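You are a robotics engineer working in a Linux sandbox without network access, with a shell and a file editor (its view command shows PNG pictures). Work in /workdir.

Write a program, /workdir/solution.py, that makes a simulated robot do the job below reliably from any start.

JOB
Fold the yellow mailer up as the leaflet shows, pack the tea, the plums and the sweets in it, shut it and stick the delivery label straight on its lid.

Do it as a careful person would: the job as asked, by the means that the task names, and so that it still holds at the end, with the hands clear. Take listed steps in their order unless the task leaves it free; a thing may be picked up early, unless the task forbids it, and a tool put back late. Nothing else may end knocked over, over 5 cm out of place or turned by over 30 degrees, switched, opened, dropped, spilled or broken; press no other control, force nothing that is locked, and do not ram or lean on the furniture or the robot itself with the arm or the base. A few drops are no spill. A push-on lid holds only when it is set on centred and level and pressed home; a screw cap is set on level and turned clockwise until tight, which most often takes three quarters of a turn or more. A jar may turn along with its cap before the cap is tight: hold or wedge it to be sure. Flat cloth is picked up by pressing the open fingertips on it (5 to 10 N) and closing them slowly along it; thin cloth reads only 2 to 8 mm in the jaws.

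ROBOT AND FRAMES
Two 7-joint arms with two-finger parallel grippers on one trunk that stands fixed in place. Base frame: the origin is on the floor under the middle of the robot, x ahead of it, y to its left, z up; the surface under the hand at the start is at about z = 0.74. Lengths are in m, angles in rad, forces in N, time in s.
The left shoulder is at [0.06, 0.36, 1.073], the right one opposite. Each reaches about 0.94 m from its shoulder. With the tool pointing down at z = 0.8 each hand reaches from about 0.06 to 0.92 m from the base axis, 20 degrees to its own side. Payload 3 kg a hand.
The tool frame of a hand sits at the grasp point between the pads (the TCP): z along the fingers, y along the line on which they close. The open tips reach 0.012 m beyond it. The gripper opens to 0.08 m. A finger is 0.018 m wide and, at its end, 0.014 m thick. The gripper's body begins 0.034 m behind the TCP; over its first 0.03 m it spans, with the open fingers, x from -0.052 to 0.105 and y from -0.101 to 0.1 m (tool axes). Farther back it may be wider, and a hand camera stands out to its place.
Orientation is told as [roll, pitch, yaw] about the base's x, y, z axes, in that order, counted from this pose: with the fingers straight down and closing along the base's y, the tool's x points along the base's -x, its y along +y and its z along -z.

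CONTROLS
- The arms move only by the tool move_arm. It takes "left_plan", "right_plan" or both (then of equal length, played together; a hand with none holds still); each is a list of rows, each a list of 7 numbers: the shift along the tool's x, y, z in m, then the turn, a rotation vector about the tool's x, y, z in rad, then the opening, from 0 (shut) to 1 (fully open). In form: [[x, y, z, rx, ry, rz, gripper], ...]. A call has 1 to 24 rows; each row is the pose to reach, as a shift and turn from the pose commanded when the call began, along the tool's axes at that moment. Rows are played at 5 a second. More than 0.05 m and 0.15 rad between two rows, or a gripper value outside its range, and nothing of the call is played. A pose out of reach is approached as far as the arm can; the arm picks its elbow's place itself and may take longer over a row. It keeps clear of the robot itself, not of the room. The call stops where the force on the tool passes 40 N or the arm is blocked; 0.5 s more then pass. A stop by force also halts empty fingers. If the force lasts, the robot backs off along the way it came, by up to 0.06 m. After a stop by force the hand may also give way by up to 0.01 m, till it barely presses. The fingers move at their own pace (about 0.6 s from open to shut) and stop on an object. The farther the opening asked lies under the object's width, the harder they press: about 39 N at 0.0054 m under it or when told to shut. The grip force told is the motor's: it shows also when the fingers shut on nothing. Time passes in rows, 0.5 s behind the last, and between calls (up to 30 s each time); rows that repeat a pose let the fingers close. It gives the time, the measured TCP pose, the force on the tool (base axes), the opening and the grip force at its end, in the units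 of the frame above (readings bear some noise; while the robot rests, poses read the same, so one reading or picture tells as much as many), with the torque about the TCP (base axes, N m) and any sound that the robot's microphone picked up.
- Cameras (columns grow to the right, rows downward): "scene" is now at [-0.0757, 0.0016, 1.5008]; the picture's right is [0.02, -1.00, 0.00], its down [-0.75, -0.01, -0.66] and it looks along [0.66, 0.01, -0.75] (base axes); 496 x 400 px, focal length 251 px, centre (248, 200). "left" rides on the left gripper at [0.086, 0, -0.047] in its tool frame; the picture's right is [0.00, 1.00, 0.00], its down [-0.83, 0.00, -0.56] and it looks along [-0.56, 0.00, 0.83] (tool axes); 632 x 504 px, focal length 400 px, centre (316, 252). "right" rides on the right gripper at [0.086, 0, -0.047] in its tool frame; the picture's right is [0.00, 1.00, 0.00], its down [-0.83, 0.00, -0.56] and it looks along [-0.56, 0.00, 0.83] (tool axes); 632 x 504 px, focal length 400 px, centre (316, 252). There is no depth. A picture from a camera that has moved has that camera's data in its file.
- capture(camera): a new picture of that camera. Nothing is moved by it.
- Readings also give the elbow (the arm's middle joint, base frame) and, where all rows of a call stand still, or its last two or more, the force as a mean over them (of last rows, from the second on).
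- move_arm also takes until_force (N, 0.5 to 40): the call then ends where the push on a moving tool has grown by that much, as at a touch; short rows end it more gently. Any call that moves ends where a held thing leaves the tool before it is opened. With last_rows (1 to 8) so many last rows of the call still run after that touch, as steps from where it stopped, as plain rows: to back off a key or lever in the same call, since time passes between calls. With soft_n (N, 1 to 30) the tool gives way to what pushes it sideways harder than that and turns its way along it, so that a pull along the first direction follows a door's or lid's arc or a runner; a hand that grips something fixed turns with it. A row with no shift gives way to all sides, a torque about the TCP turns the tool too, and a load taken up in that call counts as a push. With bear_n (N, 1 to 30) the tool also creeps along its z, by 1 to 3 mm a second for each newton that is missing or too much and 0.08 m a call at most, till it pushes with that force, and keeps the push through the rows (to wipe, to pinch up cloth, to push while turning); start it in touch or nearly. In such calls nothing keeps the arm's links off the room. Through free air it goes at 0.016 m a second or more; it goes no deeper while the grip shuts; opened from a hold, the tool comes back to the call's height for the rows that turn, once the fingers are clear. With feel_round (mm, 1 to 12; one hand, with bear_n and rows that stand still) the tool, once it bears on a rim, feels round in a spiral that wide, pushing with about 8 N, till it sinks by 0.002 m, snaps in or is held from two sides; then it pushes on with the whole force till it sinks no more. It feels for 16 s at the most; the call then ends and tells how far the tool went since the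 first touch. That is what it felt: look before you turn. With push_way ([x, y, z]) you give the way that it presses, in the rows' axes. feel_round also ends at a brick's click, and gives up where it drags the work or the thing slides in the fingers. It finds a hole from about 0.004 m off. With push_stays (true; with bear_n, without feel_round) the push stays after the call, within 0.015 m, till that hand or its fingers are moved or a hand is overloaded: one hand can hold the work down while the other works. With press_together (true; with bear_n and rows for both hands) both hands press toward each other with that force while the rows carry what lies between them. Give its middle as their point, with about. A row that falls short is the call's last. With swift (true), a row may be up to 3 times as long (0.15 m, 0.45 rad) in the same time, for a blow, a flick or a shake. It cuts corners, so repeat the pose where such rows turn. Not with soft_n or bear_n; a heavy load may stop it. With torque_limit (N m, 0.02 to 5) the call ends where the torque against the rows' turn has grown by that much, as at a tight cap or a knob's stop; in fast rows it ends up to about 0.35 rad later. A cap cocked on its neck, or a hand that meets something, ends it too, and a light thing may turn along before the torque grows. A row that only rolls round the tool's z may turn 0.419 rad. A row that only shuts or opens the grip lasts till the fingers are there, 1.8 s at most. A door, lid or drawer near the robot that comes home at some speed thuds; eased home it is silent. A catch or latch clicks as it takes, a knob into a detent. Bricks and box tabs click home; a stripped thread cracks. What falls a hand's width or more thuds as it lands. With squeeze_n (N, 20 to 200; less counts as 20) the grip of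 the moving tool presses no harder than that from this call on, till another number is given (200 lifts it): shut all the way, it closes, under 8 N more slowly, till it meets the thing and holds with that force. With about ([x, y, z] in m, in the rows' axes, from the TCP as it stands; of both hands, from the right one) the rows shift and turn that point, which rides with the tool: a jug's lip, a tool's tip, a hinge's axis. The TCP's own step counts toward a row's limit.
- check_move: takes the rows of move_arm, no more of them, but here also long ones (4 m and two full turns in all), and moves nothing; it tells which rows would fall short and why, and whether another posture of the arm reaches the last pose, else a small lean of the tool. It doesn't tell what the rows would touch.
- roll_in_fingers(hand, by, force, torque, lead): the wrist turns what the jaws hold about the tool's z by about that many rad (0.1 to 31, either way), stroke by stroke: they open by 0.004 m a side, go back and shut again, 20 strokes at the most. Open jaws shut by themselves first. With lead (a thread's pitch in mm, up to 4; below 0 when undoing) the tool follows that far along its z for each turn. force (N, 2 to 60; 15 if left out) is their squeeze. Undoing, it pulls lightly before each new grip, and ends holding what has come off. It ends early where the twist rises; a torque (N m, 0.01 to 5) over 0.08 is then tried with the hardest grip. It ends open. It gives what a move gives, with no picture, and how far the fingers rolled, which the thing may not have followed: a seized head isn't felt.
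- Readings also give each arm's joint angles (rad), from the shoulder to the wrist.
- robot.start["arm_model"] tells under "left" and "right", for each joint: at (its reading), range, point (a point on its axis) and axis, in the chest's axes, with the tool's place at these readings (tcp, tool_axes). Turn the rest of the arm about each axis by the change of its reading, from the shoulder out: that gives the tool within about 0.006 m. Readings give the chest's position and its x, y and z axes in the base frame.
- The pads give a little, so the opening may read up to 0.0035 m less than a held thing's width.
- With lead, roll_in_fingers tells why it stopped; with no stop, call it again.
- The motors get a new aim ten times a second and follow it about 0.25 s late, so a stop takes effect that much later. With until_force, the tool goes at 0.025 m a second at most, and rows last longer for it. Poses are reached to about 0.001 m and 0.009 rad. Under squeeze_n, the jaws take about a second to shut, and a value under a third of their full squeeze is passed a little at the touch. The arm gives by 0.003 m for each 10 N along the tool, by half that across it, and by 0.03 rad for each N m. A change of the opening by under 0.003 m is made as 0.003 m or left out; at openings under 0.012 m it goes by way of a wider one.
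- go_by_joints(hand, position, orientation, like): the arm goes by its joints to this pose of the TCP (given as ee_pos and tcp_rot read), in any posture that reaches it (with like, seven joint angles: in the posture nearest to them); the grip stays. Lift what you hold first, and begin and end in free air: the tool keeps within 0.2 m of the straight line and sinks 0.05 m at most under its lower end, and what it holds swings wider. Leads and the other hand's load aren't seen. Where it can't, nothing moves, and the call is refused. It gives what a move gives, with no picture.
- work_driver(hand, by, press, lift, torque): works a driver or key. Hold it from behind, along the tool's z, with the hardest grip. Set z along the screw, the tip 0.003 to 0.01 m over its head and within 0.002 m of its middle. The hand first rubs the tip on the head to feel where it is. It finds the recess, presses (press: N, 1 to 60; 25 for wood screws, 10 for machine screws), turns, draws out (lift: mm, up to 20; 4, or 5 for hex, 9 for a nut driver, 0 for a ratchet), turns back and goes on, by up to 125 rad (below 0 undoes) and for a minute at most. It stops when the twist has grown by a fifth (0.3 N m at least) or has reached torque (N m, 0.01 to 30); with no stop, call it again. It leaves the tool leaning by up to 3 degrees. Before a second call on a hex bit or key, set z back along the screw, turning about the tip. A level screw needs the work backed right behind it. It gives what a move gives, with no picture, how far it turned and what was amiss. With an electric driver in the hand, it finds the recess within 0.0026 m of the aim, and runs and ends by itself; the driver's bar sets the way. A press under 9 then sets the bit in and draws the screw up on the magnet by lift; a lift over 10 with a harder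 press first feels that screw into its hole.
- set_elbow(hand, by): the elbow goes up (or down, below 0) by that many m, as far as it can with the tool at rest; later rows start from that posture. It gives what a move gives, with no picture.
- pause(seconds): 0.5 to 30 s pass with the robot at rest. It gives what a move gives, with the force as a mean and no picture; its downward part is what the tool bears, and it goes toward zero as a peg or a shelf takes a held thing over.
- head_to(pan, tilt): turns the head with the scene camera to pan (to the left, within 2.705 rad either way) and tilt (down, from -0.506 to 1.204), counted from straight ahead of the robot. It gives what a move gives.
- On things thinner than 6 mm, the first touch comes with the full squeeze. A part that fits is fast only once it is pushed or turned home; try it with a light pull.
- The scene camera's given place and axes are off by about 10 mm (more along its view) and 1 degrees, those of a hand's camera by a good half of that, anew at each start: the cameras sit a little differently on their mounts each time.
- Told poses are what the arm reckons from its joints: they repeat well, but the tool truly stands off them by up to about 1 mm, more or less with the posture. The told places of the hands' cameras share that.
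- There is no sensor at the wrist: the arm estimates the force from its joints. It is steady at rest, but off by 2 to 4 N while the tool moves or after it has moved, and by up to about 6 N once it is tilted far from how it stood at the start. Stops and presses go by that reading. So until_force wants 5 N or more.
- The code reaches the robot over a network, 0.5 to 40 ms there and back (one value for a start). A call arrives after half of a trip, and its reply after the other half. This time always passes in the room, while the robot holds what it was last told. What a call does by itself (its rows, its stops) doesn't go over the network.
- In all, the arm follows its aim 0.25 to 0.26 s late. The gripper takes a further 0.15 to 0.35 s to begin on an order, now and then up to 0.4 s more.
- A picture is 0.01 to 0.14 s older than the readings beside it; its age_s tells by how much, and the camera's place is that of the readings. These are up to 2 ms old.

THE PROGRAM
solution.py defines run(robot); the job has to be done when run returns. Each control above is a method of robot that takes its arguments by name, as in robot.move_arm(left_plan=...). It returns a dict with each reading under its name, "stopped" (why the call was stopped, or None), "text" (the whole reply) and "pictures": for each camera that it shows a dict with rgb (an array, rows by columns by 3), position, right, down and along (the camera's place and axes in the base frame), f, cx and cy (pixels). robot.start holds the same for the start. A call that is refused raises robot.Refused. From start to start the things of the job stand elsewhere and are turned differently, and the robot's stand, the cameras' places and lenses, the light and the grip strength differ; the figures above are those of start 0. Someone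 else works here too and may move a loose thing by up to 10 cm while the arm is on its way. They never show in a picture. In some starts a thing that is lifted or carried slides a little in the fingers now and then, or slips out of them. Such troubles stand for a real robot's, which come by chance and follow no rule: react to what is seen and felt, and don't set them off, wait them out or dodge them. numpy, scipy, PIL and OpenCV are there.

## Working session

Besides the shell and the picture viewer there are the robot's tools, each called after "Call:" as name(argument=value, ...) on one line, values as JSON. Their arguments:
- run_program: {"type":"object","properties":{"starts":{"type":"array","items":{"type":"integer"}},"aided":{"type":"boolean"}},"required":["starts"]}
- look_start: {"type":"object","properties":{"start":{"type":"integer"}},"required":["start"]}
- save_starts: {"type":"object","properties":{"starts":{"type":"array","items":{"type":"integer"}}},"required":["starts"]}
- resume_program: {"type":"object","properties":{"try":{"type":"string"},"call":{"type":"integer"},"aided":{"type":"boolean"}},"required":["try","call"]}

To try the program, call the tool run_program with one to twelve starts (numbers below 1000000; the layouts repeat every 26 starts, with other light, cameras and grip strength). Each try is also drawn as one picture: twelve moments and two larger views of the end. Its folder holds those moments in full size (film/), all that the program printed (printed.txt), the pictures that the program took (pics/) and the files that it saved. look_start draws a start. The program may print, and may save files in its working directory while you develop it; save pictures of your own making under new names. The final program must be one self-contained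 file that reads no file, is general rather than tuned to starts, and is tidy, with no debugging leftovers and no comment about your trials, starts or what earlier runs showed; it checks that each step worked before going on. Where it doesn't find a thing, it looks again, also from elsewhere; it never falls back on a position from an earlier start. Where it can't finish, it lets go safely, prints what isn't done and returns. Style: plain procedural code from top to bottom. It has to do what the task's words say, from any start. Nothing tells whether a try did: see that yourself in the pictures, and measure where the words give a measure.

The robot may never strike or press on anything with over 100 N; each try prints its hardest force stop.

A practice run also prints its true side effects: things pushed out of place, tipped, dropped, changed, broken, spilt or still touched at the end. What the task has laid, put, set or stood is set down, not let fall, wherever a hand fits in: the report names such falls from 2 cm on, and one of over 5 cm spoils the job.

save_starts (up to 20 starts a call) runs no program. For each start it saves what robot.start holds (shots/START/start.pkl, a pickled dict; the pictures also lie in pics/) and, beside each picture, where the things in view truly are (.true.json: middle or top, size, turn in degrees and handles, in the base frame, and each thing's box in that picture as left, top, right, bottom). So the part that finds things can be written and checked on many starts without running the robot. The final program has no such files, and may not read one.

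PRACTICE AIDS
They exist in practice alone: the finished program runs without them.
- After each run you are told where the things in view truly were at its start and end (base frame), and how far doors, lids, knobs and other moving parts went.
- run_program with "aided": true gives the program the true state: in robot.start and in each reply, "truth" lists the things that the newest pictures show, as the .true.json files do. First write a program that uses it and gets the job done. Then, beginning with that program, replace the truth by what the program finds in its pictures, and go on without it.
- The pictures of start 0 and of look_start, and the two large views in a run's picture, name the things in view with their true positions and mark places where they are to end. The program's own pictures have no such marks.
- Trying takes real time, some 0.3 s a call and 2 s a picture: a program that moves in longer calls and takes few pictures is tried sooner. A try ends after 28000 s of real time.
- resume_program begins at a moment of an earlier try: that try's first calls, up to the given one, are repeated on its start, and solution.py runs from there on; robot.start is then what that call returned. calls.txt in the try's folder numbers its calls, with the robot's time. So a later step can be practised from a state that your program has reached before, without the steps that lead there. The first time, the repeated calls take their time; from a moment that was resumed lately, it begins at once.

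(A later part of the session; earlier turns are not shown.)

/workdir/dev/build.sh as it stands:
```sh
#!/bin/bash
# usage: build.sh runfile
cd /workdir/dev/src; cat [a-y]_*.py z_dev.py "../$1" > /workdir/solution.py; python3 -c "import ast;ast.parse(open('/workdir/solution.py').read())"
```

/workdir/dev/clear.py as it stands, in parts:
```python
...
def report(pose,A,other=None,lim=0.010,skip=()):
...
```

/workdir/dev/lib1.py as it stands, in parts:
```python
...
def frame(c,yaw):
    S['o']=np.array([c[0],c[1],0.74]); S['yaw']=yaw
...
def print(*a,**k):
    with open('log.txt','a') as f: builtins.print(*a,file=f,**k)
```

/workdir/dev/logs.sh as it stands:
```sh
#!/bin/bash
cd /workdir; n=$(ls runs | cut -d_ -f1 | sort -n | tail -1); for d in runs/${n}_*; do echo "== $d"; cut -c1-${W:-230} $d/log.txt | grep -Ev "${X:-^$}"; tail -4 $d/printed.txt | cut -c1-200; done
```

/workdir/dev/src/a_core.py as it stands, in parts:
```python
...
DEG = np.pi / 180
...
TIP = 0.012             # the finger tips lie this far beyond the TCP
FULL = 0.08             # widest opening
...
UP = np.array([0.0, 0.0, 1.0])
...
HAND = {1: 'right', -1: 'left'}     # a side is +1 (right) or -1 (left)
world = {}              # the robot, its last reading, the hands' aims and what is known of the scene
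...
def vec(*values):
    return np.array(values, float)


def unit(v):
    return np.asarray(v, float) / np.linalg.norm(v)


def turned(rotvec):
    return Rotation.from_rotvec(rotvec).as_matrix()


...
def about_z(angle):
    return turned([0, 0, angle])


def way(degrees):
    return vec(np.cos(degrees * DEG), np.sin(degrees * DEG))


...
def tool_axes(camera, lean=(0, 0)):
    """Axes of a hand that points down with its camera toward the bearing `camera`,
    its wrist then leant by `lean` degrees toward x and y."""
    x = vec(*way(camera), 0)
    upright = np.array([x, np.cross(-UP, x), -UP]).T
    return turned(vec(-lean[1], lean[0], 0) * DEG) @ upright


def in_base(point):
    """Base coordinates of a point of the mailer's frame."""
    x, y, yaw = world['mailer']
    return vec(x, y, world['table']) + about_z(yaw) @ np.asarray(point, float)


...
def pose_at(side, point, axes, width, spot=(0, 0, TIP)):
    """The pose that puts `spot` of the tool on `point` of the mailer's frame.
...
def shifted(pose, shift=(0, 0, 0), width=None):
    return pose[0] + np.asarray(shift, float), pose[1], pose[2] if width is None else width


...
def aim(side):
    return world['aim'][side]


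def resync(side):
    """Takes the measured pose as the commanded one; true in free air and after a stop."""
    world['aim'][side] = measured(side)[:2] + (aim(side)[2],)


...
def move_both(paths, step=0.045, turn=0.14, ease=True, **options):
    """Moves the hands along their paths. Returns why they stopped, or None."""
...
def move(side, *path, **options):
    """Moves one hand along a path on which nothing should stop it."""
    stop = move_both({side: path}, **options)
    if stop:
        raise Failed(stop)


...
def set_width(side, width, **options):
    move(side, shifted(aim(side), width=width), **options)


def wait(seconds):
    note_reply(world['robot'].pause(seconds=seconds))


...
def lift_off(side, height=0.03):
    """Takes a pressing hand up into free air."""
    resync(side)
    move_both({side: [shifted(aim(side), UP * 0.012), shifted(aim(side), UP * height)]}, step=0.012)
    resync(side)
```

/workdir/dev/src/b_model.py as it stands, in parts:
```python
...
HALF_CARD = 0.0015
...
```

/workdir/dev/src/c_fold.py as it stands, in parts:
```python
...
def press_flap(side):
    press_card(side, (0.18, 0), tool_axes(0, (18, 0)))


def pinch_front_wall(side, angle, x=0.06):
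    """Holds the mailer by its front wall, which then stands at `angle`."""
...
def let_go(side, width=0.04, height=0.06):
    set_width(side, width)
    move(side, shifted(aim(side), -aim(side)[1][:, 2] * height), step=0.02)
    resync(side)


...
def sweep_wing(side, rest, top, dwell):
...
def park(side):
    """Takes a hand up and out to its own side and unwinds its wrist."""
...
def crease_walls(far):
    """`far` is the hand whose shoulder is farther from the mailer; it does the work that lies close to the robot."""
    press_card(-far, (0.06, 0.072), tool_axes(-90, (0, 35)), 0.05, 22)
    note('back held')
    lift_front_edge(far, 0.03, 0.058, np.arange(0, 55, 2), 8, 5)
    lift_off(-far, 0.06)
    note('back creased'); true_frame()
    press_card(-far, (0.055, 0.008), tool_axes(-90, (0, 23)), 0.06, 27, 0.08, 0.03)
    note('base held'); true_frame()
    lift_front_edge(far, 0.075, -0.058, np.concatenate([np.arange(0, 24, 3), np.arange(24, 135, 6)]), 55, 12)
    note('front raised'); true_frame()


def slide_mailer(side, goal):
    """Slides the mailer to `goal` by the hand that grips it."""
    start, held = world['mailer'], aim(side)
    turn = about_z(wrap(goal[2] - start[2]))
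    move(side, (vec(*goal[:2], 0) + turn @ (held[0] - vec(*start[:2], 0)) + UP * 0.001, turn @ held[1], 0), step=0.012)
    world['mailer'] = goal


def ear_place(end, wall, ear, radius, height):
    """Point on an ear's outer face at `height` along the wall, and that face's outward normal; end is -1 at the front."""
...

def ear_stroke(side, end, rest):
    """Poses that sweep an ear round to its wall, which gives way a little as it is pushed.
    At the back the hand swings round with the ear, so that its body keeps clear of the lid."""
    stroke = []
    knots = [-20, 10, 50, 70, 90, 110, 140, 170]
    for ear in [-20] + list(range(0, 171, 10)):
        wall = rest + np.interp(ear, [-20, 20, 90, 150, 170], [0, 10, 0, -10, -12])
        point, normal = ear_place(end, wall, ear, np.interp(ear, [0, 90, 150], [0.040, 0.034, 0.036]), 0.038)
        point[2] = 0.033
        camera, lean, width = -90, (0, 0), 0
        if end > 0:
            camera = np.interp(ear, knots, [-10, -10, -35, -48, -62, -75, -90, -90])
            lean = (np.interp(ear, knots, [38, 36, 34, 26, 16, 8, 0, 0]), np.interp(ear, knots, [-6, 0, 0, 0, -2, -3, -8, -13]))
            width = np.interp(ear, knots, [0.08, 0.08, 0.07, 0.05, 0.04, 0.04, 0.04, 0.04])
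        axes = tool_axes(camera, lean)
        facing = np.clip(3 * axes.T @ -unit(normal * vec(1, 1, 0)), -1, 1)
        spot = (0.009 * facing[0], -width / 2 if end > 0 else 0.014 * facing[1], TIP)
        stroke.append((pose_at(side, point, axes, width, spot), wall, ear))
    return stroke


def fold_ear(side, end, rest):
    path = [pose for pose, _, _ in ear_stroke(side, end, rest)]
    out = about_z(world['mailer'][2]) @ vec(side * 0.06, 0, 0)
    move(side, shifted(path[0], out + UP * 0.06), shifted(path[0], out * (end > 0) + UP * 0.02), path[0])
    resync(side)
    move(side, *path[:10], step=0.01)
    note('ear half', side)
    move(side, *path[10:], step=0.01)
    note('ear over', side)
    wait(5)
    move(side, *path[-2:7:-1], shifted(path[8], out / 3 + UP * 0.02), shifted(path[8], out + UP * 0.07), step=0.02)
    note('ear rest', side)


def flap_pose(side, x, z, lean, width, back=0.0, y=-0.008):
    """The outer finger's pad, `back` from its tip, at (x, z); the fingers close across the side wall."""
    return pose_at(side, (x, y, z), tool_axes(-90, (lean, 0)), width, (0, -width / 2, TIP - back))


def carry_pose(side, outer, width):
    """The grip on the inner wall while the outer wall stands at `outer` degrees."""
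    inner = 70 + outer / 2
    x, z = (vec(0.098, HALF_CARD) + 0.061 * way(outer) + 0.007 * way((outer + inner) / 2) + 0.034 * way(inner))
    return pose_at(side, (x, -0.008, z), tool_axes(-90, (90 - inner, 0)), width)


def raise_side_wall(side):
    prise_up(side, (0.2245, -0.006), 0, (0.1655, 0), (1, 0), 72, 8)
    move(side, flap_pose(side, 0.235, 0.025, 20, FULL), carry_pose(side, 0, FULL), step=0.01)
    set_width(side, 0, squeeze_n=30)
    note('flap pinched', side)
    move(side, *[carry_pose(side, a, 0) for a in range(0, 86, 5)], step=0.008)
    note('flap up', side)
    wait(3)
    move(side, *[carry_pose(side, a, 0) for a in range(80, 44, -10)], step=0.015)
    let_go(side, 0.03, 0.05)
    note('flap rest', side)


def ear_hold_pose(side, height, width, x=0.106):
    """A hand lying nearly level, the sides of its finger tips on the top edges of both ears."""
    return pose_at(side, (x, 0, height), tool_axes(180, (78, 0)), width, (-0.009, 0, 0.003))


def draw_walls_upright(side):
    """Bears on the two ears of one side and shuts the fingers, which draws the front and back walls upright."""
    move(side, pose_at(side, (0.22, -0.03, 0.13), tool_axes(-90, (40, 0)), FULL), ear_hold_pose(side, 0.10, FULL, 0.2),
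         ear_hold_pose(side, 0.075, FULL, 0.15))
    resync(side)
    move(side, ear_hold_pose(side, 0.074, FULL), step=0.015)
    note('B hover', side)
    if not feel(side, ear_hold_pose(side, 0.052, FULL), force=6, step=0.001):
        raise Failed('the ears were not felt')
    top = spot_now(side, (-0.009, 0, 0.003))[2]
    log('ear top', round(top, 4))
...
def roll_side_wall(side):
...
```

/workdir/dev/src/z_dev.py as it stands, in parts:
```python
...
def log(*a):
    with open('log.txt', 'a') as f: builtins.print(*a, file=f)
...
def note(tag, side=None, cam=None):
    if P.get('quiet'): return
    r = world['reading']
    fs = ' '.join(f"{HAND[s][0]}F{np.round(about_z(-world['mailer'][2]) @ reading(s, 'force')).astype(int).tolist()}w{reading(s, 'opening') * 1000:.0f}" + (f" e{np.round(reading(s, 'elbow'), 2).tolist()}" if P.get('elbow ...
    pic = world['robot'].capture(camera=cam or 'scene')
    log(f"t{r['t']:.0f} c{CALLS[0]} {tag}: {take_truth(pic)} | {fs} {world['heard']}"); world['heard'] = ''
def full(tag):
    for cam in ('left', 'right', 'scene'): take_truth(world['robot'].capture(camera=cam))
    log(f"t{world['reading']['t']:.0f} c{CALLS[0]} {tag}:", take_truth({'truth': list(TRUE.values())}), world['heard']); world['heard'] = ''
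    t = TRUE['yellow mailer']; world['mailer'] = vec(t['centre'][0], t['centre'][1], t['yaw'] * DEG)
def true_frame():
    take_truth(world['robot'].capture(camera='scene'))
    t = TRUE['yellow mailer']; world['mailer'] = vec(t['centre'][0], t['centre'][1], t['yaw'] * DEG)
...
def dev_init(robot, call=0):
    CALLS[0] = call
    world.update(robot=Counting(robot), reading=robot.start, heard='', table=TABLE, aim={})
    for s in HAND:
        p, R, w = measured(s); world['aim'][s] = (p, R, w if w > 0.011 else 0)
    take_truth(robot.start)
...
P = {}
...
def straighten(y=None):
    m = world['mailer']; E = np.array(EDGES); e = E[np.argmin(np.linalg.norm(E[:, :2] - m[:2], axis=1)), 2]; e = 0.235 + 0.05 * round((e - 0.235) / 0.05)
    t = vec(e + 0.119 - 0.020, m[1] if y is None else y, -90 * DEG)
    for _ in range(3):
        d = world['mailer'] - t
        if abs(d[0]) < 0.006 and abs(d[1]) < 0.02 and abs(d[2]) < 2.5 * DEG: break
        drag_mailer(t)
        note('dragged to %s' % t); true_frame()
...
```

Call:
run_program(starts=[7,25], aided=true)

```text
start 7: the program ran to its end; ended at 188 s after 91 calls; force stops 1, the hardest at 51 N; side effects: order box right roll is still touched; order box right inner is still touched; order box left front ear is still touched; picture: runs/048_start7/film.png
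truly, at the start (base frame, m): yellow mailer middle [0.483, -0.07, 0.741], turned -92.0 degrees; tea middle [0.6, 0.191, 0.752], turned 150.0 degrees; yellow mailer inside top [0.487, -0.07, 0.743], turned -92.0 degrees; plums middle [0.604, 0.305, 0.751], turned 93.0 degrees; sweets middle [0.434, 0.243, 0.749], turned 127.0 degrees; delivery label middle [0.54, -0.504, 0.815], turned -68.0 degrees; yellow mailer right lid wing middle [0.654, -0.186, 0.741], turned to 0.0 degrees (shut 90.0, open 0.0); yellow mailer right back ear middle [0.565, -0.193, 0.741], turned to 0.0 degrees (shut 90.0, open 0.0); yellow mailer lid middle [0.657, -0.076, 0.741], turned to -0.0 degrees (shut 90.0, open 0.0); yellow mailer back wall middle [0.571, -0.073, 0.741], turned to -0.0 degrees (shut 90.0, open 0.0); yellow mailer right outer wall middle [0.478, -0.199, 0.741], turned to -0.0 degrees (shut 90.0, open 0.0); yellow mailer tuck flap middle [0.74, -0.08, 0.741], turned to -0.0 degrees (shut 90.0, open 0.0); yellow mailer right inner wall middle [0.475, -0.266, 0.741], turned to 0.0 degrees (shut 90.0, open 0.0); yellow mailer left inner wall middle [0.491, 0.126, 0.741], turned to 0.0 degrees (shut 90.0, open 0.0); yellow mailer left lid wing middle [0.662, 0.033, 0.741], turned to 0.0 degrees (shut 90.0, open 0.0); yellow mailer left wall top middle [0.489, 0.093, 0.741], turned to 0.0 degrees (shut 90.0, open 0.0)
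truly, at the end (base frame, m): yellow mailer middle [0.506, -0.138, 0.742], turned -96.0 degrees; tea middle [0.6, 0.191, 0.752], turned 150.0 degrees; yellow mailer inside top [0.51, -0.138, 0.743], turned -96.0 degrees; plums middle [0.604, 0.305, 0.751], turned 93.0 degrees; sweets middle [0.434, 0.243, 0.749], turned 127.0 degrees; yellow mailer right wall top middle [0.489, -0.3, 0.742], turned to -0.2 degrees (shut 90.0, open 0.0); yellow mailer right inner wall middle [0.485, -0.333, 0.742], turned to 0.1 degrees (shut 90.0, open 0.0); yellow mailer right outer wall middle [0.492, -0.266, 0.742], turned to 0.0 degrees (shut 90.0, open 0.0); yellow mailer right front ear middle [0.433, -0.251, 0.771], turned to -0.3 degrees (shut 90.0, open 0.0); yellow mailer left outer wall middle [0.519, -0.009, 0.742], turned to -0.0 degrees (shut 90.0, open 0.0); yellow mailer right back ear middle [0.566, -0.265, 0.766], turned to 0.1 degrees (shut 90.0, open 0.0); yellow mailer left wall top middle [0.523, 0.024, 0.742], turned to 1.1 degrees (shut 90.0, open 0.0); yellow mailer left inner wall middle [0.526, 0.057, 0.743], turned to 1.2 degrees (shut 90.0, open 0.0); yellow mailer front wall middle [0.446, -0.131, 0.772], turned to 84.6 degrees (shut 90.0, open 0.0); yellow mailer left back ear middle [0.566, -0.053, 0.779], turned to 100.4 degrees (shut 90.0, open 0.0); yellow mailer right lid wing middle [0.613, -0.259, 0.842], turned to 0.1 degrees (shut 90.0, open 0.0)
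truly, parts that move: yellow mailer right lid wing turns from 90 (shut) to 0 (open) degrees: 0 at the start, 0 to 0.1 on the way, 0.1 at the end; yellow mailer right back ear turns from 90 (shut) to 0 (open) degrees: 0 at the start, 0 to 0.1 on the way, 0.1 at the end; yellow mailer lid turns from 90 (shut) to 0 (open) degrees: -0 at the start, -1.2 to 8.5 on the way, 0.8 at the end; yellow mailer back wall turns from 90 (shut) to 0 (open) degrees: -0 at the start, -0 to 79.6 on the way, 55.8 at the end; yellow mailer right outer wall turns from 90 (shut) to 0 (open) degrees: -0 at the start, -0.8 to 3.6 on the way, 0 at the end; yellow mailer tuck flap turns from 90 (shut) to 0 (open) degrees: -0 at the start, -0 to -0 on the way, -0 at the end; yellow mailer right inner wall turns from 90 (shut) to 0 (open) degrees: 0 at the start, 0 to 0.5 on the way, 0.1 at the end; yellow mailer left inner wall turns from 90 (shut) to 0 (open) degrees: 0 at the start, 0 to 1.3 on the way, 1.2 at the end

start 25: the program ran to its end; ended at 105 s after 46 calls; force stops 1, the hardest at 135 N; side effects: order label is still touched; order box front is still touched; picture: runs/048_start25/film.png
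truly, at the start (base frame, m): yellow mailer middle [0.395, -0.03, 0.741], turned -87.0 degrees; tea middle [0.576, 0.188, 0.752], turned 10.0 degrees; yellow mailer inside top [0.399, -0.03, 0.743], turned -87.0 degrees; plums middle [0.552, 0.408, 0.751], turned 95.0 degrees; sweets middle [0.429, 0.304, 0.749], turned 4.0 degrees; delivery label middle [0.455, -0.39, 0.815], turned -63.0 degrees; yellow mailer right lid wing middle [0.575, -0.13, 0.741], turned to 0.0 degrees (shut 90.0, open 0.0); leaflet middle [0.835, -0.015, 0.873], turned -71.0 degrees; yellow mailer left inner wall middle [0.384, 0.165, 0.741], turned to 0.0 degrees (shut 90.0, open 0.0); yellow mailer lid middle [0.569, -0.021, 0.741], turned to -0.0 degrees (shut 90.0, open 0.0); yellow mailer tuck flap middle [0.651, -0.017, 0.741], turned to -0.0 degrees (shut 90.0, open 0.0); yellow mailer left back ear middle [0.475, 0.094, 0.741], turned to 0.0 degrees (shut 90.0, open 0.0); yellow mailer left lid wing middle [0.564, 0.088, 0.741], turned to 0.0 degrees (shut 90.0, open 0.0); yellow mailer left wall top middle [0.386, 0.132, 0.741], turned to 0.0 degrees (shut 90.0, open 0.0); yellow mailer right back ear middle [0.488, -0.146, 0.741], turned to 0.0 degrees (shut 90.0, open 0.0); yellow mailer back wall middle [0.483, -0.026, 0.741], turned to -0.0 degrees (shut 90.0, open 0.0)
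truly, at the end (base frame, m): yellow mailer middle [0.477, -0.066, 0.743], turned -91.0 degrees; tea middle [0.576, 0.188, 0.752], turned 10.0 degrees; yellow mailer inside top [0.482, -0.066, 0.744], turned -91.0 degrees; plums middle [0.552, 0.408, 0.751], turned 95.0 degrees; sweets middle [0.429, 0.304, 0.749], turned 4.0 degrees; delivery label middle [0.456, -0.391, 0.815], turned -65.0 degrees; yellow mailer left front ear middle [0.414, 0.056, 0.772], turned to 0.0 degrees (shut 90.0, open 0.0); yellow mailer right inner wall middle [0.475, -0.262, 0.744], turned to 0.2 degrees (shut 90.0, open 0.0); yellow mailer right wall top middle [0.475, -0.229, 0.743], turned to 0.3 degrees (shut 90.0, open 0.0); yellow mailer right outer wall middle [0.476, -0.195, 0.743], turned to 0.8 degrees (shut 90.0, open 0.0); yellow mailer front wall middle [0.412, -0.065, 0.773], turned to 73.5 degrees (shut 90.0, open 0.0); yellow mailer right front ear middle [0.411, -0.185, 0.772], turned to 0.0 degrees (shut 90.0, open 0.0); yellow mailer right back ear middle [0.561, -0.187, 0.751], turned to 0.1 degrees (shut 90.0, open 0.0); label feeder middle [0.495, -0.373, 0.777], turned -65.0 degrees; yellow mailer left inner wall middle [0.48, 0.13, 0.744], turned to -0.0 degrees (shut 90.0, open 0.0); yellow mailer left back ear middle [0.564, 0.053, 0.751], turned to 0.0 degrees (shut 90.0, open 0.0)
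truly, parts that move: yellow mailer right lid wing turns from 90 (shut) to 0 (open) degrees: 0 at the start, 0 to 0.1 on the way, 0.1 at the end; yellow mailer left inner wall turns from 90 (shut) to 0 (open) degrees: 0 at the start, 0 to 0 on the way, -0 at the end; yellow mailer lid turns from 90 (shut) to 0 (open) degrees: -0 at the start, -0.9 to 0.3 on the way, -0.9 at the end; yellow mailer tuck flap turns from 90 (shut) to 0 (open) degrees: -0 at the start, -0 to -0 on the way, -0 at the end; yellow mailer left back ear turns from 90 (shut) to 0 (open) degrees: 0 at the start, 0 to 0 on the way, 0 at the end; yellow mailer left lid wing turns from 90 (shut) to 0 (open) degrees: 0 at the start, 0 to 0 on the way, 0 at the end; yellow mailer left wall top turns from 90 (shut) to 0 (open) degrees: 0 at the start, 0 to 0 on the way, 0 at the end; yellow mailer right back ear turns from 90 (shut) to 0 (open) degrees: 0 at the start, 0 to 0.1 on the way, 0.1 at the end
```

```bash
cd /workdir && dev/logs.sh
```

```text
== runs/048_start25
   STOP 46 stopped in row 10 (right hand): the force on the tool passed its limit at 135 N (the readings are from after the stop); the commanded pose is now the 
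FAILED stopped in row 10 (right hand): the force on the tool passed its limit at 135 N (the readings are from after the stop); the commanded pose is now the measured one
== runs/048_start7
t133 c64 slid: M[0.48, -0.111, 0.742]y-90t0 back=20 front=73 
t140 c68 wing: M[0.479, -0.111, 0.742]y-90t0 Lwin=2 lid=6 back=49 | lF[1, 3, 0]w70 rF[0, -3, 24]w80 
t143 c70 wing: M[0.479, -0.111, 0.742]y-90t0 Lwin=4 lid=8 | lF[0, 3, -1]w41 rF[0, -3, 23]w80 
t145 c72 wing: M[0.479, -0.111, 0.742]y-90t0 Lwin=5 lid=8 | lF[1, 2, 0]w41 rF[1, -4, 24]w80 
t161 c77 back raised: M[0.479, -0.111, 0.742]y-90t0 back=49 front=73 
t167 c81 ear half: M[0.479, -0.111, 0.742]y-90t0 Lbe=76 back=80 | lF[-1, 0, -2]w45 rF[0, -4, 24]w80 
t170 c83 ear over: M[0.479, -0.111, 0.742]y-90t0 Lbe=172 back=56 front=73 | lF[-2, 0, 0]w40 rF[0, -3, 24]w80 
t180 c86 ear rest: M[0.479, -0.111, 0.742]y-90t0 Lbe=101 | lF[1, 0, -2]w50 rF[0, -4, 24]w80 
t186 c89 ear half: M[0.485, -0.115, 0.745]y-91t2 Rout=2 Lout=-8 Ltop=5 Lbe=101 front=103 | lF[-17, -4, 7]w0 rF[6, 0, 22]w80 
   STOP 90 stopped in row 7 (right hand): the force on the tool passed its limit at 51 N (the readings are from after the stop); the commanded pose is now the me
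FAILED stopped in row 7 (right hand): the force on the tool passed its limit at 51 N (the readings are from after the stop); the commanded pose is now the measured one
t188 c91 fail: M[0.506, -0.138, 0.742]y-96t0 front=85 Lbe=100 | lF[0, -2, 0]w0 rF[0, 1, -1]w80 
```

```bash
cd /workdir
python3 - <<'E'
s=open('dev/src/c_fold.py').read()
a=s.index('def ear_stroke'); b=s.index('def flap_pose')
s=s[:a]+'''def ear_stroke(side, end, rest):
    """Poses that sweep an ear round to its wall, which gives way as it is pushed.
    At the back the hand swings round with the ear, so that its body keeps clear of the lid."""
    stroke = []
    knots = [-20, 10, 50, 70, 90, 110, 140, 170]
    for ear in [-25] + list(range(0, 161, 10)):
        wall = rest + np.interp(ear, [-25, 0, 20, 50, 90, 150], [0, 4, 17, 14, 2, -9])
        if end > 0:
            camera = np.interp(ear, knots, [-10, -10, -35, -48, -62, -75, -90, -90])
            lean = (np.interp(ear, knots, [38, 36, 34, 26, 16, 8, 0, 0]), np.interp(ear, knots, [-6, 0, 0, 0, -2, -3, -8, -10]))
            width, tip = np.interp(ear, knots, [0.08, 0.08, 0.07, 0.05, 0.04, 0.04, 0.04, 0.04]), 0.030
        else:
            camera, lean, width, tip = -90, (0, 0), 0, 0.025
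        height = np.interp(ear, [40, 90], [0.045, 0.03])
        point, normal = ear_place(end, wall, ear, np.interp(ear, [0, 90, 150], [0.042, 0.036, 0.038]), height)
        point[2] = tip
        axes = tool_axes(camera, lean)
        facing = np.clip(3 * axes.T @ -unit(normal * vec(1, 1, 0)), -1, 1)
        spot = (0.009 * facing[0], -width / 2 if end > 0 else 0.014 * (1 if ear < 30 else facing[1]), TIP)
        stroke.append((pose_at(side, point, axes, width, spot), wall, ear))
    return stroke


def fold_ear(side, end, rest):
    path = [pose for pose, _, _ in ear_stroke(side, end, rest)]
    out = about_z(world['mailer'][2]) @ vec(side * 0.06, 0, 0)
    move(side, shifted(path[0], out + UP * 0.06), shifted(path[0], out * (end > 0) + UP * 0.02), path[0])
    resync(side)
    move(side, *path[:5], step=0.01)
    note('ear 30', side)
    move(side, *path[5:11], step=0.01)
    note('ear 90', side)
    move(side, *path[11:], step=0.01)
    note('ear over', side)
    move(side, *path[-2:7:-1], shifted(path[8], out / 3 + UP * 0.02), shifted(path[8], out + UP * 0.07), step=0.02)
    note('ear rest', side)


'''+s[b:]
s=s.replace("np.arange(24, 135, 6)]), 55, 12)","np.arange(24, 135, 6)]), 50, 0.5)")
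open('dev/src/c_fold.py','w').write(s)
E
cat > /tmp/c1.py <<'E'
exec(open('/workdir/dev/clear.py').read())
for end in (1,-1):
  for pose,wall,ear in ear_stroke(1,end,60):
    A={'back':wall if end>0 else 57,'front':wall if end<0 else 60,('back ear',1):max(ear,0) if end>0 else 85,('front ear',1):max(ear,0) if end<0 else 0}
    print(end,ear,round(wall),report(pose,A,None,0.008))
E
python3 /tmp/c1.py
```

```text
1 -25 60 body/Rwin 5
1 0 64 f-/Rbe -1
1 10 70 f-/Rbe 1
1 20 77 f-/Rbe 3
1 30 76 f-/Rbe 3
1 40 75 f-/Rbe 3
1 50 74 f-/Rbe 3
1 60 71 f-/Rbe 3
1 70 68 f-/Rbe 3
1 80 65 f-/Rbe 1
1 90 62 f-/Rbe 1
1 100 60 f-/Rbe -0
1 110 58 f-/Rbe -0
1 120 56 f-/Rbe -1
1 130 55 f-/Rbe -0
1 140 53 f-/Rbe -1
1 150 51 f-/Rbe -1
1 160 51 f-/Rbe -0
-1 -25 60 
-1 0 64 f+/Rfe -1; f-/Rfe 3
-1 10 70 f+/Rfe -1; f-/Rfe 4
-1 20 77 f+/Rfe -1; f-/Rfe 6
-1 30 76 f+/Rfe -1
-1 40 75 f+/Rfe -1
-1 50 74 body/Rfe 8; f+/Rfe -1
-1 60 71 body/Rfe 7; f+/Rfe -1
-1 70 68 body/Rfe 6; f+/Rfe -1
-1 80 65 body/Rfe 5; f+/Rfe -1
-1 90 62 body/Rfe 5; f+/Rfe -1
-1 100 60 body/Rfe 5; f+/Rfe -1
-1 110 58 body/Rfe 6; f+/Rfe -1
-1 120 56 body/Rfe 7; f+/Rfe -1; f-/Rfe 7
-1 130 55 f+/Rfe -1; f-/Rfe 4
-1 140 53 f+/Rfe -1; f-/Rfe 2
-1 150 51 f+/Rfe -1; f-/Rfe 1
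-1 160 51 f+/front 7; f+/Rfe -0; f-/front 7; f-/Rfe 0
```

```bash
cd /workdir && for n in 017 018 020 024; do for d in runs/${n}_*; do echo "== $d"; cut -c1-170 $d/log.txt | tail -22; done; done
```

```text
== runs/017_start7
t240.1  r cmd [ 0.488  -0.249   0.7887] meas [ 0.488  -0.2486  0.7886] F [1.4, -3.1, -1.1] op 0.0027  []
  snap right pinch M[0.488, -0.07, 0.742] y-90.0 t0; right inner wall=53.6; right wall top=8.2; front wall=75.7; right outer wall=7.7; right front ear=81.9
t242.4  r cmd [ 0.488  -0.2162  0.8331] meas [ 0.4883 -0.2165  0.8331] F [-1.1, -2.6, -4.5] op 0.0027  []
  snap right f40 M[0.488, -0.071, 0.743] y-90.0 t1; right inner wall=39.0; right wall top=4.9; front wall=75.7; right outer wall=44.5; right front ear=81.9; left outer wa
t244.7  r cmd [ 0.488  -0.1531  0.8517] meas [ 0.4882 -0.1539  0.8526] F [0.9, -2.9, -3.3] op 0.0027  []
t244.7  l cmd [ 0.4209 -0.0068  0.7788] meas [ 0.4212 -0.009   0.7794] F [1.2, 0.4, 2.9] op 0.0027  []
  snap right f85 M[0.488, -0.071, 0.745] y-90.0 t2; right inner wall=21.6; front wall=76.0; right outer wall=88.5; right front ear=89.1; left outer wall=1.8
  snap right rel M[0.488, -0.07, 0.742] y-91.0 t0; front wall=75.6; right inner wall=31.3; right wall top=1.4; left outer wall=0.9; right front ear=81.9; right outer wall
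t251.9  r cmd [ 0.488  -0.2057  0.8034] meas [ 0.4896 -0.2092  0.8055] F [4.5, -8.6, 4.3] op 0.0304  []
  snap right x145 M[0.487, -0.068, 0.741] y-90.0 t0; right inner wall=107.9; right wall top=10.7; right outer wall=24.4; front wall=75.8; right front ear=81.9; left outer
t253.8  r cmd [ 0.488  -0.1607  0.8159] meas [ 0.488  -0.1607  0.8165] F [2.7, -1.8, 0.9] op 0.0296  []
  snap right x100 M[0.488, -0.07, 0.742] y-90.0 t0; right inner wall=132.7; right front ear=119.2; front wall=75.6; right wall top=8.1; right outer wall=44.0; left outer 
t255.7  r cmd [ 0.488  -0.1537  0.8058] meas [ 0.4883 -0.1534  0.807 ] F [0.5, -1.1, 0.0] op 0.03  []
  snap right t20 M[0.488, -0.07, 0.742] y-90.0 t0; right inner wall=133.9; right front ear=102.6; front wall=75.5; right outer wall=36.5; right wall top=7.8; left outer w
t257.3  r cmd [ 0.488  -0.1535  0.7925] meas [ 0.4883 -0.153   0.7933] F [0.7, -0.4, 1.1] op 0.03  []
  snap right t0 M[0.488, -0.07, 0.742] y-90.0 t0; right front ear=92.0; right inner wall=139.0; right outer wall=28.6; front wall=75.5; right wall top=7.8; left outer wal
t258.6  r cmd [ 0.488  -0.1565  0.7795] meas [ 0.488  -0.1561  0.7803] F [1.9, 0.3, 1.1] op 0.0242  []
  snap right a35 M[0.488, -0.07, 0.741] y-90.0 t0; right front ear=88.7; right inner wall=153.0; right outer wall=25.4; front wall=75.5; right wall top=7.8; left outer wa
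t260.7  r cmd [ 0.488  -0.1635  0.7795] meas [ 0.4884 -0.1626  0.7806] F [-0.2, 1.8, -2.1] op 0.0  []
[]
  snap right sq M[0.488, -0.07, 0.741] y-90.0 t0; right inner wall=152.0; right front ear=87.8; right outer wall=23.7; front wall=75.5; right wall top=7.2; left outer wal
  snap left  M[0.488, -0.07, 0.741] y-90.0 t0; right inner wall=152.0; right front ear=87.8; right outer wall=23.7; front wall=75.5; right wall top=7.2; left outer wall=0
== runs/018_start7
t252.3  r cmd [ 0.488  -0.2181  0.8332] meas [ 0.489  -0.2179  0.8335] F [2.4, -0.7, -0.5] op 0.0597  []
  snap right x110 M[0.488, -0.07, 0.742] y-90.0 t0; right wall top=3.2; right inner wall=38.0; front wall=75.6; right outer wall=73.8; right front ear=84.3; left outer wa
t254.3  r cmd [ 0.488  -0.1674  0.8347] meas [ 0.4885 -0.1671  0.8354] F [0.3, -1.9, 0.2] op 0.0597  []
  snap right x60 M[0.488, -0.07, 0.742] y-90.0 t0; right wall top=9.6; right inner wall=54.1; front wall=75.5; right outer wall=94.4; right front ear=107.6; left outer wa
t256.2  r cmd [ 0.488  -0.1525  0.807 ] meas [ 0.4883 -0.1522  0.8073] F [-0.5, -1.0, 1.5] op 0.0503  []
  snap right z55 M[0.488, -0.07, 0.741] y-90.0 t0; right wall top=12.9; right inner wall=97.0; right outer wall=94.0; right front ear=105.7; front wall=75.5; left outer w
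t257.6  r cmd [ 0.488  -0.1515  0.792 ] meas [ 0.4891 -0.1497  0.7992] F [-3.1, -0.1, 17.3] op 0.0371  []
  snap right z40 M[0.488, -0.071, 0.741] y-90.0 t0; right inner wall=113.9; right wall top=8.1; right outer wall=92.8; right front ear=100.4; front wall=75.9; left outer 
t258.9  r cmd [ 0.488  -0.1565  0.78  ] meas [ 0.4888 -0.1546  0.7868] F [-5.3, 2.3, 18.4] op 0.0304  []
  snap right z28 M[0.488, -0.07, 0.741] y-90.0 t0; right inner wall=122.3; right outer wall=89.9; right wall top=21.3; right front ear=89.5; front wall=75.9; left outer w
t261.3  r cmd [ 0.488  -0.1645  0.78  ] meas [ 0.4885 -0.1598  0.7836] F [-1.6, 12.8, 5.3] op 0.0261  []
[]
  snap right sq M[0.488, -0.073, 0.741] y-90.0 t0; right inner wall=117.1; right outer wall=89.7; right wall top=34.8; right front ear=89.4; front wall=76.7; left outer w
  snap left  M[0.488, -0.073, 0.741] y-90.0 t0; right inner wall=117.0; right outer wall=89.7; right wall top=34.9; right front ear=89.4; front wall=76.7; left outer wall
== runs/020_start7
  snap right t20 M[0.489, -0.068, 0.742] y-90.0 t0; right wall top=25.8; right inner wall=70.2; right outer wall=90.4; right front ear=90.8; front wall=89.4; left outer w
t280.6 t0 r cmd [ 0.488 -0.151  0.802] meas [ 0.4885 -0.1506  0.8021] F [1.0, 0.0, 1.8] op 0.0398  []
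    [] 0.3
  snap right t0 M[0.489, -0.069, 0.742] y-90.0 t0; right inner wall=89.7; right wall top=32.0; right outer wall=88.1; right front ear=89.4; front wall=89.3; left outer wa
t281.7 z39 r cmd [ 0.488 -0.154  0.791] meas [ 0.4881 -0.1531  0.7916] F [1.6, 0.6, 0.3] op 0.0343  []
    [] 0.1
  snap right z39 M[0.489, -0.069, 0.741] y-90.0 t0; right inner wall=102.1; right wall top=36.1; right outer wall=88.3; right front ear=89.4; front wall=89.3; left outer 
t282.9 z30 r cmd [ 0.488  -0.1585  0.782 ] meas [ 0.4887 -0.1577  0.7825] F [-0.4, 1.6, 1.7] op 0.0246  []
    [] 1.0
  snap right z30 M[0.489, -0.069, 0.742] y-90.0 t0; right inner wall=115.6; right outer wall=88.8; right wall top=40.8; right front ear=89.4; front wall=89.3; left outer 
t284.4 z24 r cmd [ 0.488 -0.165  0.776] meas [ 0.4884 -0.1631  0.778 ] F [0.8, 2.3, 3.2] op 0.0121  []
    [] 1.8
  snap right z24 M[0.489, -0.07, 0.741] y-90.0 t0; right inner wall=124.6; right outer wall=90.5; right wall top=49.9; right front ear=90.1; front wall=89.3; left outer w
t286.1 sq r cmd [ 0.488 -0.166  0.776] meas [ 0.4882 -0.165   0.7765] F [1.3, 3.5, 2.4] op 0.009  []
    [] 21.8
  snap right sq M[0.489, -0.07, 0.741] y-90.0 t0; right inner wall=122.6; right outer wall=90.5; right wall top=56.8; right front ear=89.9; front wall=89.3; left outer wa
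t288.8 press r cmd [ 0.488 -0.166  0.766] meas [ 0.4884 -0.165   0.7756] F [-6.3, -2.7, 24.5] op 0.009  []
    [] 21.7
  snap right press M[0.489, -0.07, 0.741] y-90.0 t0; right inner wall=120.2; right outer wall=90.4; right wall top=59.4; right front ear=89.9; front wall=89.4; left outer
t290.9 rel r cmd [ 0.488 -0.164  0.842] meas [ 0.4883 -0.1641  0.842 ] F [0.2, -0.3, -3.4] op 0.0199  []
    [] 0.0
  snap right rel M[0.489, -0.071, 0.742] y-90.0 t0; right inner wall=72.2; front wall=89.2; right wall top=31.4; right front ear=86.0; right outer wall=50.6; left outer w
== runs/024_start7
    [] 1.3
  snap right open M[0.489, -0.07, 0.741] y-90.0 t0; right outer wall=90.5; right inner wall=124.8; right wall top=49.0; right front ear=90.2; front wall=89.3; left outer 
t287.8 palm r cmd [ 0.488 -0.166  0.769] meas [ 0.4889 -0.1667  0.7734] F [-1.7, 3.2, 8.9] op 0.0183  []
    [] 0.7
  snap right palm M[0.489, -0.07, 0.741] y-90.0 t0; right outer wall=90.4; right inner wall=122.8; right wall top=51.9; right front ear=90.0; front wall=89.3; left outer 
t290.3 out r cmd [ 0.488 -0.175  0.769] meas [ 0.4886 -0.1717  0.7729] F [-3.7, 10.3, 8.6] op 0.0191  []
    [] 2.2
  snap right out M[0.489, -0.072, 0.741] y-90.0 t0; right outer wall=90.5; right inner wall=122.5; right wall top=56.2; right front ear=89.9; front wall=89.2; left outer 
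t292.1 down r cmd [ 0.488 -0.175  0.764] meas [ 0.4887 -0.1718  0.7718] F [-4.0, 10.9, 16.4] op 0.0183  []
    [] 1.1
  snap right down M[0.489, -0.072, 0.741] y-90.0 t0; right outer wall=89.9; right inner wall=110.1; right wall top=69.8; right front ear=89.5; front wall=89.1; left outer
t293.8 down r cmd [ 0.488 -0.175  0.759] meas [ 0.4888 -0.1718  0.7706] F [-6.8, 11.1, 24.3] op 0.0179  [('heard', 'click, click')]
    ['heard: click, click'] 0.2
  snap right down M[0.489, -0.072, 0.742] y-90.0 t0; right outer wall=89.6; right inner wall=97.2; right wall top=83.0; right front ear=89.5; front wall=89.0; left outer 
sition: [-0.0005, 0.0001, 1.0731]
chest axes: [[1.0, 0.0, 0.0006], [0.0, 1.0, -0.0002], [-0.0006, 0.0002, 1.0]]
head pan, tilt: [-0.103, 0.911]
heard: click, click
stops so far: 1, the hardest at 64 N
t296.1 rel r cmd [ 0.488 -0.165  0.842] meas [ 0.488  -0.1671  0.8421] F [0.3, 0.4, -3.3] op 0.0179  []
    [] 0.1
  snap right rel M[0.488, -0.071, 0.742] y-90.0 t0; right wall top=82.8; front wall=89.2; right inner wall=96.5; right outer wall=89.6; right front ear=89.5; left outer w
```

```bash
cd /workdir && python3 - <<'E'
s=open('dev/src/c_fold.py').read()
a=s.index('def flap_pose'); b=s.index('def ear_hold_pose')
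s=s[:a]+'''def flap_pose(side, x, z, lean, width, back=0.0, y=-0.008):
    """The outer finger's pad, `back` from its tip, at (x, z); the fingers close across the side wall."""
    return pose_at(side, (x, y, z), tool_axes(-90, (lean, 0)), width, (0, -width / 2, TIP - back))


def turned_pose(pose, point, rotvec):
    """A pose turned about a line; both are given in the mailer's frame."""
    turn, centre = turned(about_z(world['mailer'][2]) @ rotvec), in_base(point)
    return centre + turn @ (pose[0] - centre), turn @ pose[1], pose[2]


def raise_side_wall(side, foot):
    """The other hand, which grips the front wall, tips the mailer about x = -`foot`, so that a pad gets under the flap.
    The flap is then carried up and its inner wall is bent inward."""
    def under(angle, gap=0.0):
        lean = np.interp(angle, [45, 85], [25, 5])
        x, z = vec(0.098, HALF_CARD) + 0.129 * way(angle) + HALF_CARD * way(angle - 90) - gap * way(180 - lean)
        return flap_pose(side, x, z, lean, np.interp(angle, [40, 80], [FULL, 0.014]), np.interp(angle, [45, 85], [0.013, 0.028]), -0.03)

    def gripped(outer, inner):
        x, z = vec(0.098, HALF_CARD) + 0.061 * way(outer) + 0.007 * way((outer + inner) / 2) + 0.033 * way(inner)
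        return pose_at(side, (x, -0.03, z), tool_axes(-90, (90 - inner, 0)), 0)

    level = aim(-side)
    move(-side, turned_pose(level, (-side * foot, 0, 0), vec(0, -side * 0.027 / (0.2275 + foot), 0)), step=0.004, turn=0.02)
    note('tipped', side)
    start = under(11, 0.010)
    move(side, shifted(start, UP * 0.09), shifted(start, -start[1][:, 2] * 0.03))
    resync(side)
    move(side, start, under(11), step=0.006)
    move(-side, shifted(level, -UP * 0.001), step=0.004, turn=0.02)
    note('under', side)
    move(side, *[under(angle) for angle in range(14, 45, 3)], ease=False)
    note('flap 44', side)
    move(side, *[under(angle) for angle in range(45, 86, 4)], gripped(85, 85), gripped(85, 85), ease=False)
    note('flap up', side)
    set_width(side, 0)
    move(side, *[gripped(85 - 50 * part, 85 + 25 * part) for part in np.linspace(0.1, 1, 10)], ease=False)
    note('bent', side)
    wait(3)
    move(side, gripped(40, 95), gripped(42, 82), step=0.01, turn=0.08)
    let_go(side, 0.03, 0.05)
    note('flap rest', side)


'''+s[b:]
s=s.replace("def ear_hold_pose(side, height, width, x=0.106):","def ear_hold_pose(side, height, width, x=0.102):")
open('dev/src/c_fold.py','w').write(s)
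E
cat > dev/r1.py <<'E'
def s_walls():
    P['quiet'] = 1
    move_both({s: [pose_at(s, (0.24, -0.04, 0.16), about_z(-90 * DEG - world['mailer'][2]) @ tool_axes(0), 0)] for s in HAND})
    straighten()
    far = 1 if world['mailer'][1] > 0 else -1
    move_both({far: [pose_at(far, (0.08, -0.04, 0.12), tool_axes(0), FULL)], -far: [pose_at(-far, (0.15, 0.06, 0.12), tool_axes(-90), FULL)]})
    crease_walls(far)
    pinch_front_wall(far, 62, 0.075)
    lift_off(-far, 0.1); park(-far)
    slide_mailer(far, vec(0.48, -0.10, -90 * DEG))
    press_flap(-far)
    let_go(far); park(far)
    sweep_wing(far, 22, 130, 0.5)
    P['quiet'] = 0
def s_ears1():
    far = -1
    move(far, pose_at(far, (0.22, 0.06, 0.12), tool_axes(0, (30, 0)), FULL))
    fold_ear(far, 1, 60)
    fold_ear(far, -1, 60)
    park(far); lift_off(-far); press_flap(far); park(-far)
def s_ears2():
    far = 1
    move(far, pose_at(far, (0.22, 0.06, 0.12), tool_axes(0, (30, 0)), FULL))
    fold_ear(far, 1, 60)
    fold_ear(far, -1, 60)
    park(far); lift_off(-far); park(-far)
def s_flap1():
    pinch_front_wall(-1, 60)
    raise_side_wall(1, 0.2275)
    let_go(-1); park(-1); park(1)
def s_roll1():
    draw_walls_upright(-1)
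    roll_side_wall(1)
STAGES = [s_walls, s_ears1, s_ears2, s_flap1, s_roll1]
FIRST, LAST, CALL0 = 0, 5, 0
def run(robot):
    dev_init(robot, CALL0); true_frame()
    try:
        for f in STAGES[FIRST:LAST]:
            f(); full('END ' + f.__name__)
    except Failed as e:
        log('FAILED', e); full('fail')
E
dev/build.sh r1.py
```

```text
(no output)
```

Call:
run_program(starts=[7], aided=true)

```text
start 7: the program ran to its end; ended at 209 s after 121 calls; force stops 1, the hardest at 51 N; side effects: order box left inner is still touched; order box right front ear is still touched; picture: runs/049_start7/film.png
truly, at the start (base frame, m): yellow mailer middle [0.483, -0.07, 0.741], turned -92.0 degrees; tea middle [0.6, 0.191, 0.752], turned 150.0 degrees; yellow mailer inside top [0.487, -0.07, 0.743], turned -92.0 degrees; plums middle [0.604, 0.305, 0.751], turned 93.0 degrees; sweets middle [0.434, 0.243, 0.749], turned 127.0 degrees; delivery label middle [0.54, -0.504, 0.815], turned -68.0 degrees; yellow mailer right lid wing middle [0.654, -0.186, 0.741], turned to 0.0 degrees (shut 90.0, open 0.0); yellow mailer right back ear middle [0.565, -0.193, 0.741], turned to 0.0 degrees (shut 90.0, open 0.0); yellow mailer lid middle [0.657, -0.076, 0.741], turned to -0.0 degrees (shut 90.0, open 0.0); yellow mailer back wall middle [0.571, -0.073, 0.741], turned to -0.0 degrees (shut 90.0, open 0.0); yellow mailer right outer wall middle [0.478, -0.199, 0.741], turned to -0.0 degrees (shut 90.0, open 0.0); yellow mailer tuck flap middle [0.74, -0.08, 0.741], turned to -0.0 degrees (shut 90.0, open 0.0); yellow mailer right inner wall middle [0.475, -0.266, 0.741], turned to 0.0 degrees (shut 90.0, open 0.0); yellow mailer left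 inner wall middle [0.491, 0.126, 0.741], turned to 0.0 degrees (shut 90.0, open 0.0); yellow mailer left lid wing middle [0.662, 0.033, 0.741], turned to 0.0 degrees (shut 90.0, open 0.0); yellow mailer left wall top middle [0.489, 0.093, 0.741], turned to 0.0 degrees (shut 90.0, open 0.0)
truly, at the end (base frame, m): yellow mailer middle [0.486, -0.08, 0.741], turned -91.0 degrees; yellow mailer inside top [0.49, -0.08, 0.743], turned -91.0 degrees; plums middle [0.604, 0.305, 0.751], turned 93.0 degrees; sweets middle [0.434, 0.243, 0.749], turned 127.0 degrees; delivery label middle [0.54, -0.504, 0.815], turned -68.0 degrees; yellow mailer left wall top middle [0.488, 0.083, 0.741], turned to -0.2 degrees (shut 90.0, open 0.0); yellow mailer right front ear middle [0.452, -0.177, 0.772], turned to 84.1 degrees (shut 90.0, open 0.0); yellow mailer left inner wall middle [0.488, 0.116, 0.741], turned to 0.3 degrees (shut 90.0, open 0.0); yellow mailer left outer wall middle [0.488, 0.049, 0.741], turned to -0.0 degrees (shut 90.0, open 0.0); yellow mailer right outer wall middle [0.485, -0.209, 0.742], turned to 0.3 degrees (shut 90.0, open 0.0); yellow mailer right wall top middle [0.485, -0.243, 0.742], turned to -0.3 degrees (shut 90.0, open 0.0); yellow mailer left front ear middle [0.454, 0.017, 0.772], turned to 86.8 degrees (shut 90.0, open 0.0); yellow mailer right inner wall middle [0.485, -0.276, 0.742], turned to 0.2 degrees (shut 90.0, open 0.0); yellow mailer left back ear middle [0.544, 0.017, 0.78], turned to 84.0 degrees (shut 90.0, open 0.0); yellow mailer right back ear middle [0.542, -0.178, 0.78], turned to 83.3 degrees (shut 90.0, open 0.0); yellow mailer front wall middle [0.427, -0.079, 0.772], turned to 87.2 degrees (shut 90.0, open 0.0)
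truly, parts that move: yellow mailer right lid wing turns from 90 (shut) to 0 (open) degrees: 0 at the start, 0 to 0.1 on the way, 0.1 at the end; yellow mailer right back ear turns from 90 (shut) to 0 (open) degrees: 0 at the start, 0 to 163.4 on the way, 83.3 at the end; yellow mailer lid turns from 90 (shut) to 0 (open) degrees: -0 at the start, -1.3 to 8.6 on the way, 0.5 at the end; yellow mailer back wall turns from 90 (shut) to 0 (open) degrees: -0 at the start, -0 to 87.2 on the way, 49.9 at the end; yellow mailer right outer wall turns from 90 (shut) to 0 (open) degrees: -0 at the start, -0.5 to 3.7 on the way, 0.3 at the end; yellow mailer tuck flap turns from 90 (shut) to 0 (open) degrees: -0 at the start, -0 to -0 on the way, -0 at the end; yellow mailer right inner wall turns from 90 (shut) to 0 (open) degrees: 0 at the start, 0 to 0.4 on the way, 0.2 at the end; yellow mailer left inner wall turns from 90 (shut) to 0 (open) degrees: 0 at the start, 0 to 4.9 on the way, 0.3 at the end
```

```bash
cd /workdir && dev/logs.sh
```

```text
== runs/049_start7
t140 c71 END s_walls: M[0.48, -0.099, 0.742]y-90t0 back=20 front=66 
t146 c75 ear 30: M[0.48, -0.099, 0.742]y-90t0 Lbe=20 back=79 | lF[-2, 2, -1]w75 rF[-1, -2, 24]w80 
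t148 c77 ear 90: M[0.48, -0.099, 0.742]y-90t0 Lbe=92 back=69 | lF[-2, -1, -1]w40 rF[-2, -2, 24]w80 
t150 c79 ear over: M[0.48, -0.099, 0.742]y-90t0 Lbe=166 back=51 front=62 | lF[0, -2, 0]w39 rF[-1, -2, 24]w80 
t155 c81 ear rest: M[0.48, -0.099, 0.742]y-90t0 Lbe=84 | lF[-1, -1, -3]w50 rF[-1, -2, 24]w80 
t160 c84 ear 30: M[0.48, -0.099, 0.742]y-90t0 Lbe=84 front=88 | lF[-10, -1, 4]w0 rF[-1, -3, 24]w80 
t161 c86 ear 90: M[0.48, -0.099, 0.742]y-90t0 Lbe=84 front=73 back=51 | lF[-3, -2, -3]w0 rF[-2, -2, 24]w80 
t163 c88 ear over: M[0.48, -0.099, 0.742]y-90t0 front=55 Lbe=84 back=51 | lF[-2, 0, -1]w0 rF[-1, -2, 24]w80 
t167 c90 ear rest: M[0.48, -0.099, 0.742]y-90t0 Lbe=84 front=55 | lF[2, -2, -3]w0 rF[-1, -2, 24]w80 
t185 c102 END s_ears1: M[0.48, -0.099, 0.742]y-90t0 back=51 Lbe=84 Lfe=87 front=55 
t192 c106 ear 30: M[0.48, -0.099, 0.742]y-90t0 Rbe=21 Lbe=84 | lF[-2, -8, 25]w80 rF[1, 3, 0]w75 
t194 c108 ear 90: M[0.48, -0.099, 0.741]y-90t0 Rbe=86 Lbe=84 back=69 | lF[-1, -8, 25]w80 rF[0, -1, 1]w41 
t196 c110 ear over: M[0.48, -0.099, 0.741]y-90t0 Rbe=163 back=50 Lbe=84 Lfe=87 | lF[-2, -8, 26]w80 rF[0, -1, 0]w41 
t201 c112 ear rest: M[0.48, -0.099, 0.742]y-90t0 Lbe=84 Lfe=87 Rbe=83 | lF[-2, -8, 25]w80 rF[-2, 2, -1]w50 
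t206 c115 ear 30: M[0.481, -0.098, 0.746]y-89t3 Linn=5 Ltop=3 Rfe=18 Lout=-11 Rout=3 Lfe=87 Lbe=84 Rbe=83 | lF[-2, -5, 25]w80 rF[16, 0, 25]w0 
t208 c117 ear 90: M[0.482, -0.095, 0.741]y-90t0 Rfe=90 Lfe=87 Rbe=83 Lbe=84 | lF[-9, -4, 27]w80 rF[19, -7, 6]w0 
   STOP 118 stopped in row 4 (left hand): the force on the tool passed its limit at 51 N (the readings are from after the stop); the commanded pose is now the mea
FAILED stopped in row 4 (left hand): the force on the tool passed its limit at 51 N (the readings are from after the stop); the commanded pose is now the measured one
t209 c121 fail: M[0.486, -0.08, 0.741]y-91t0 Rbe=83 back=50 Lbe=84 Lfe=87 Rfe=84 front=87 
```

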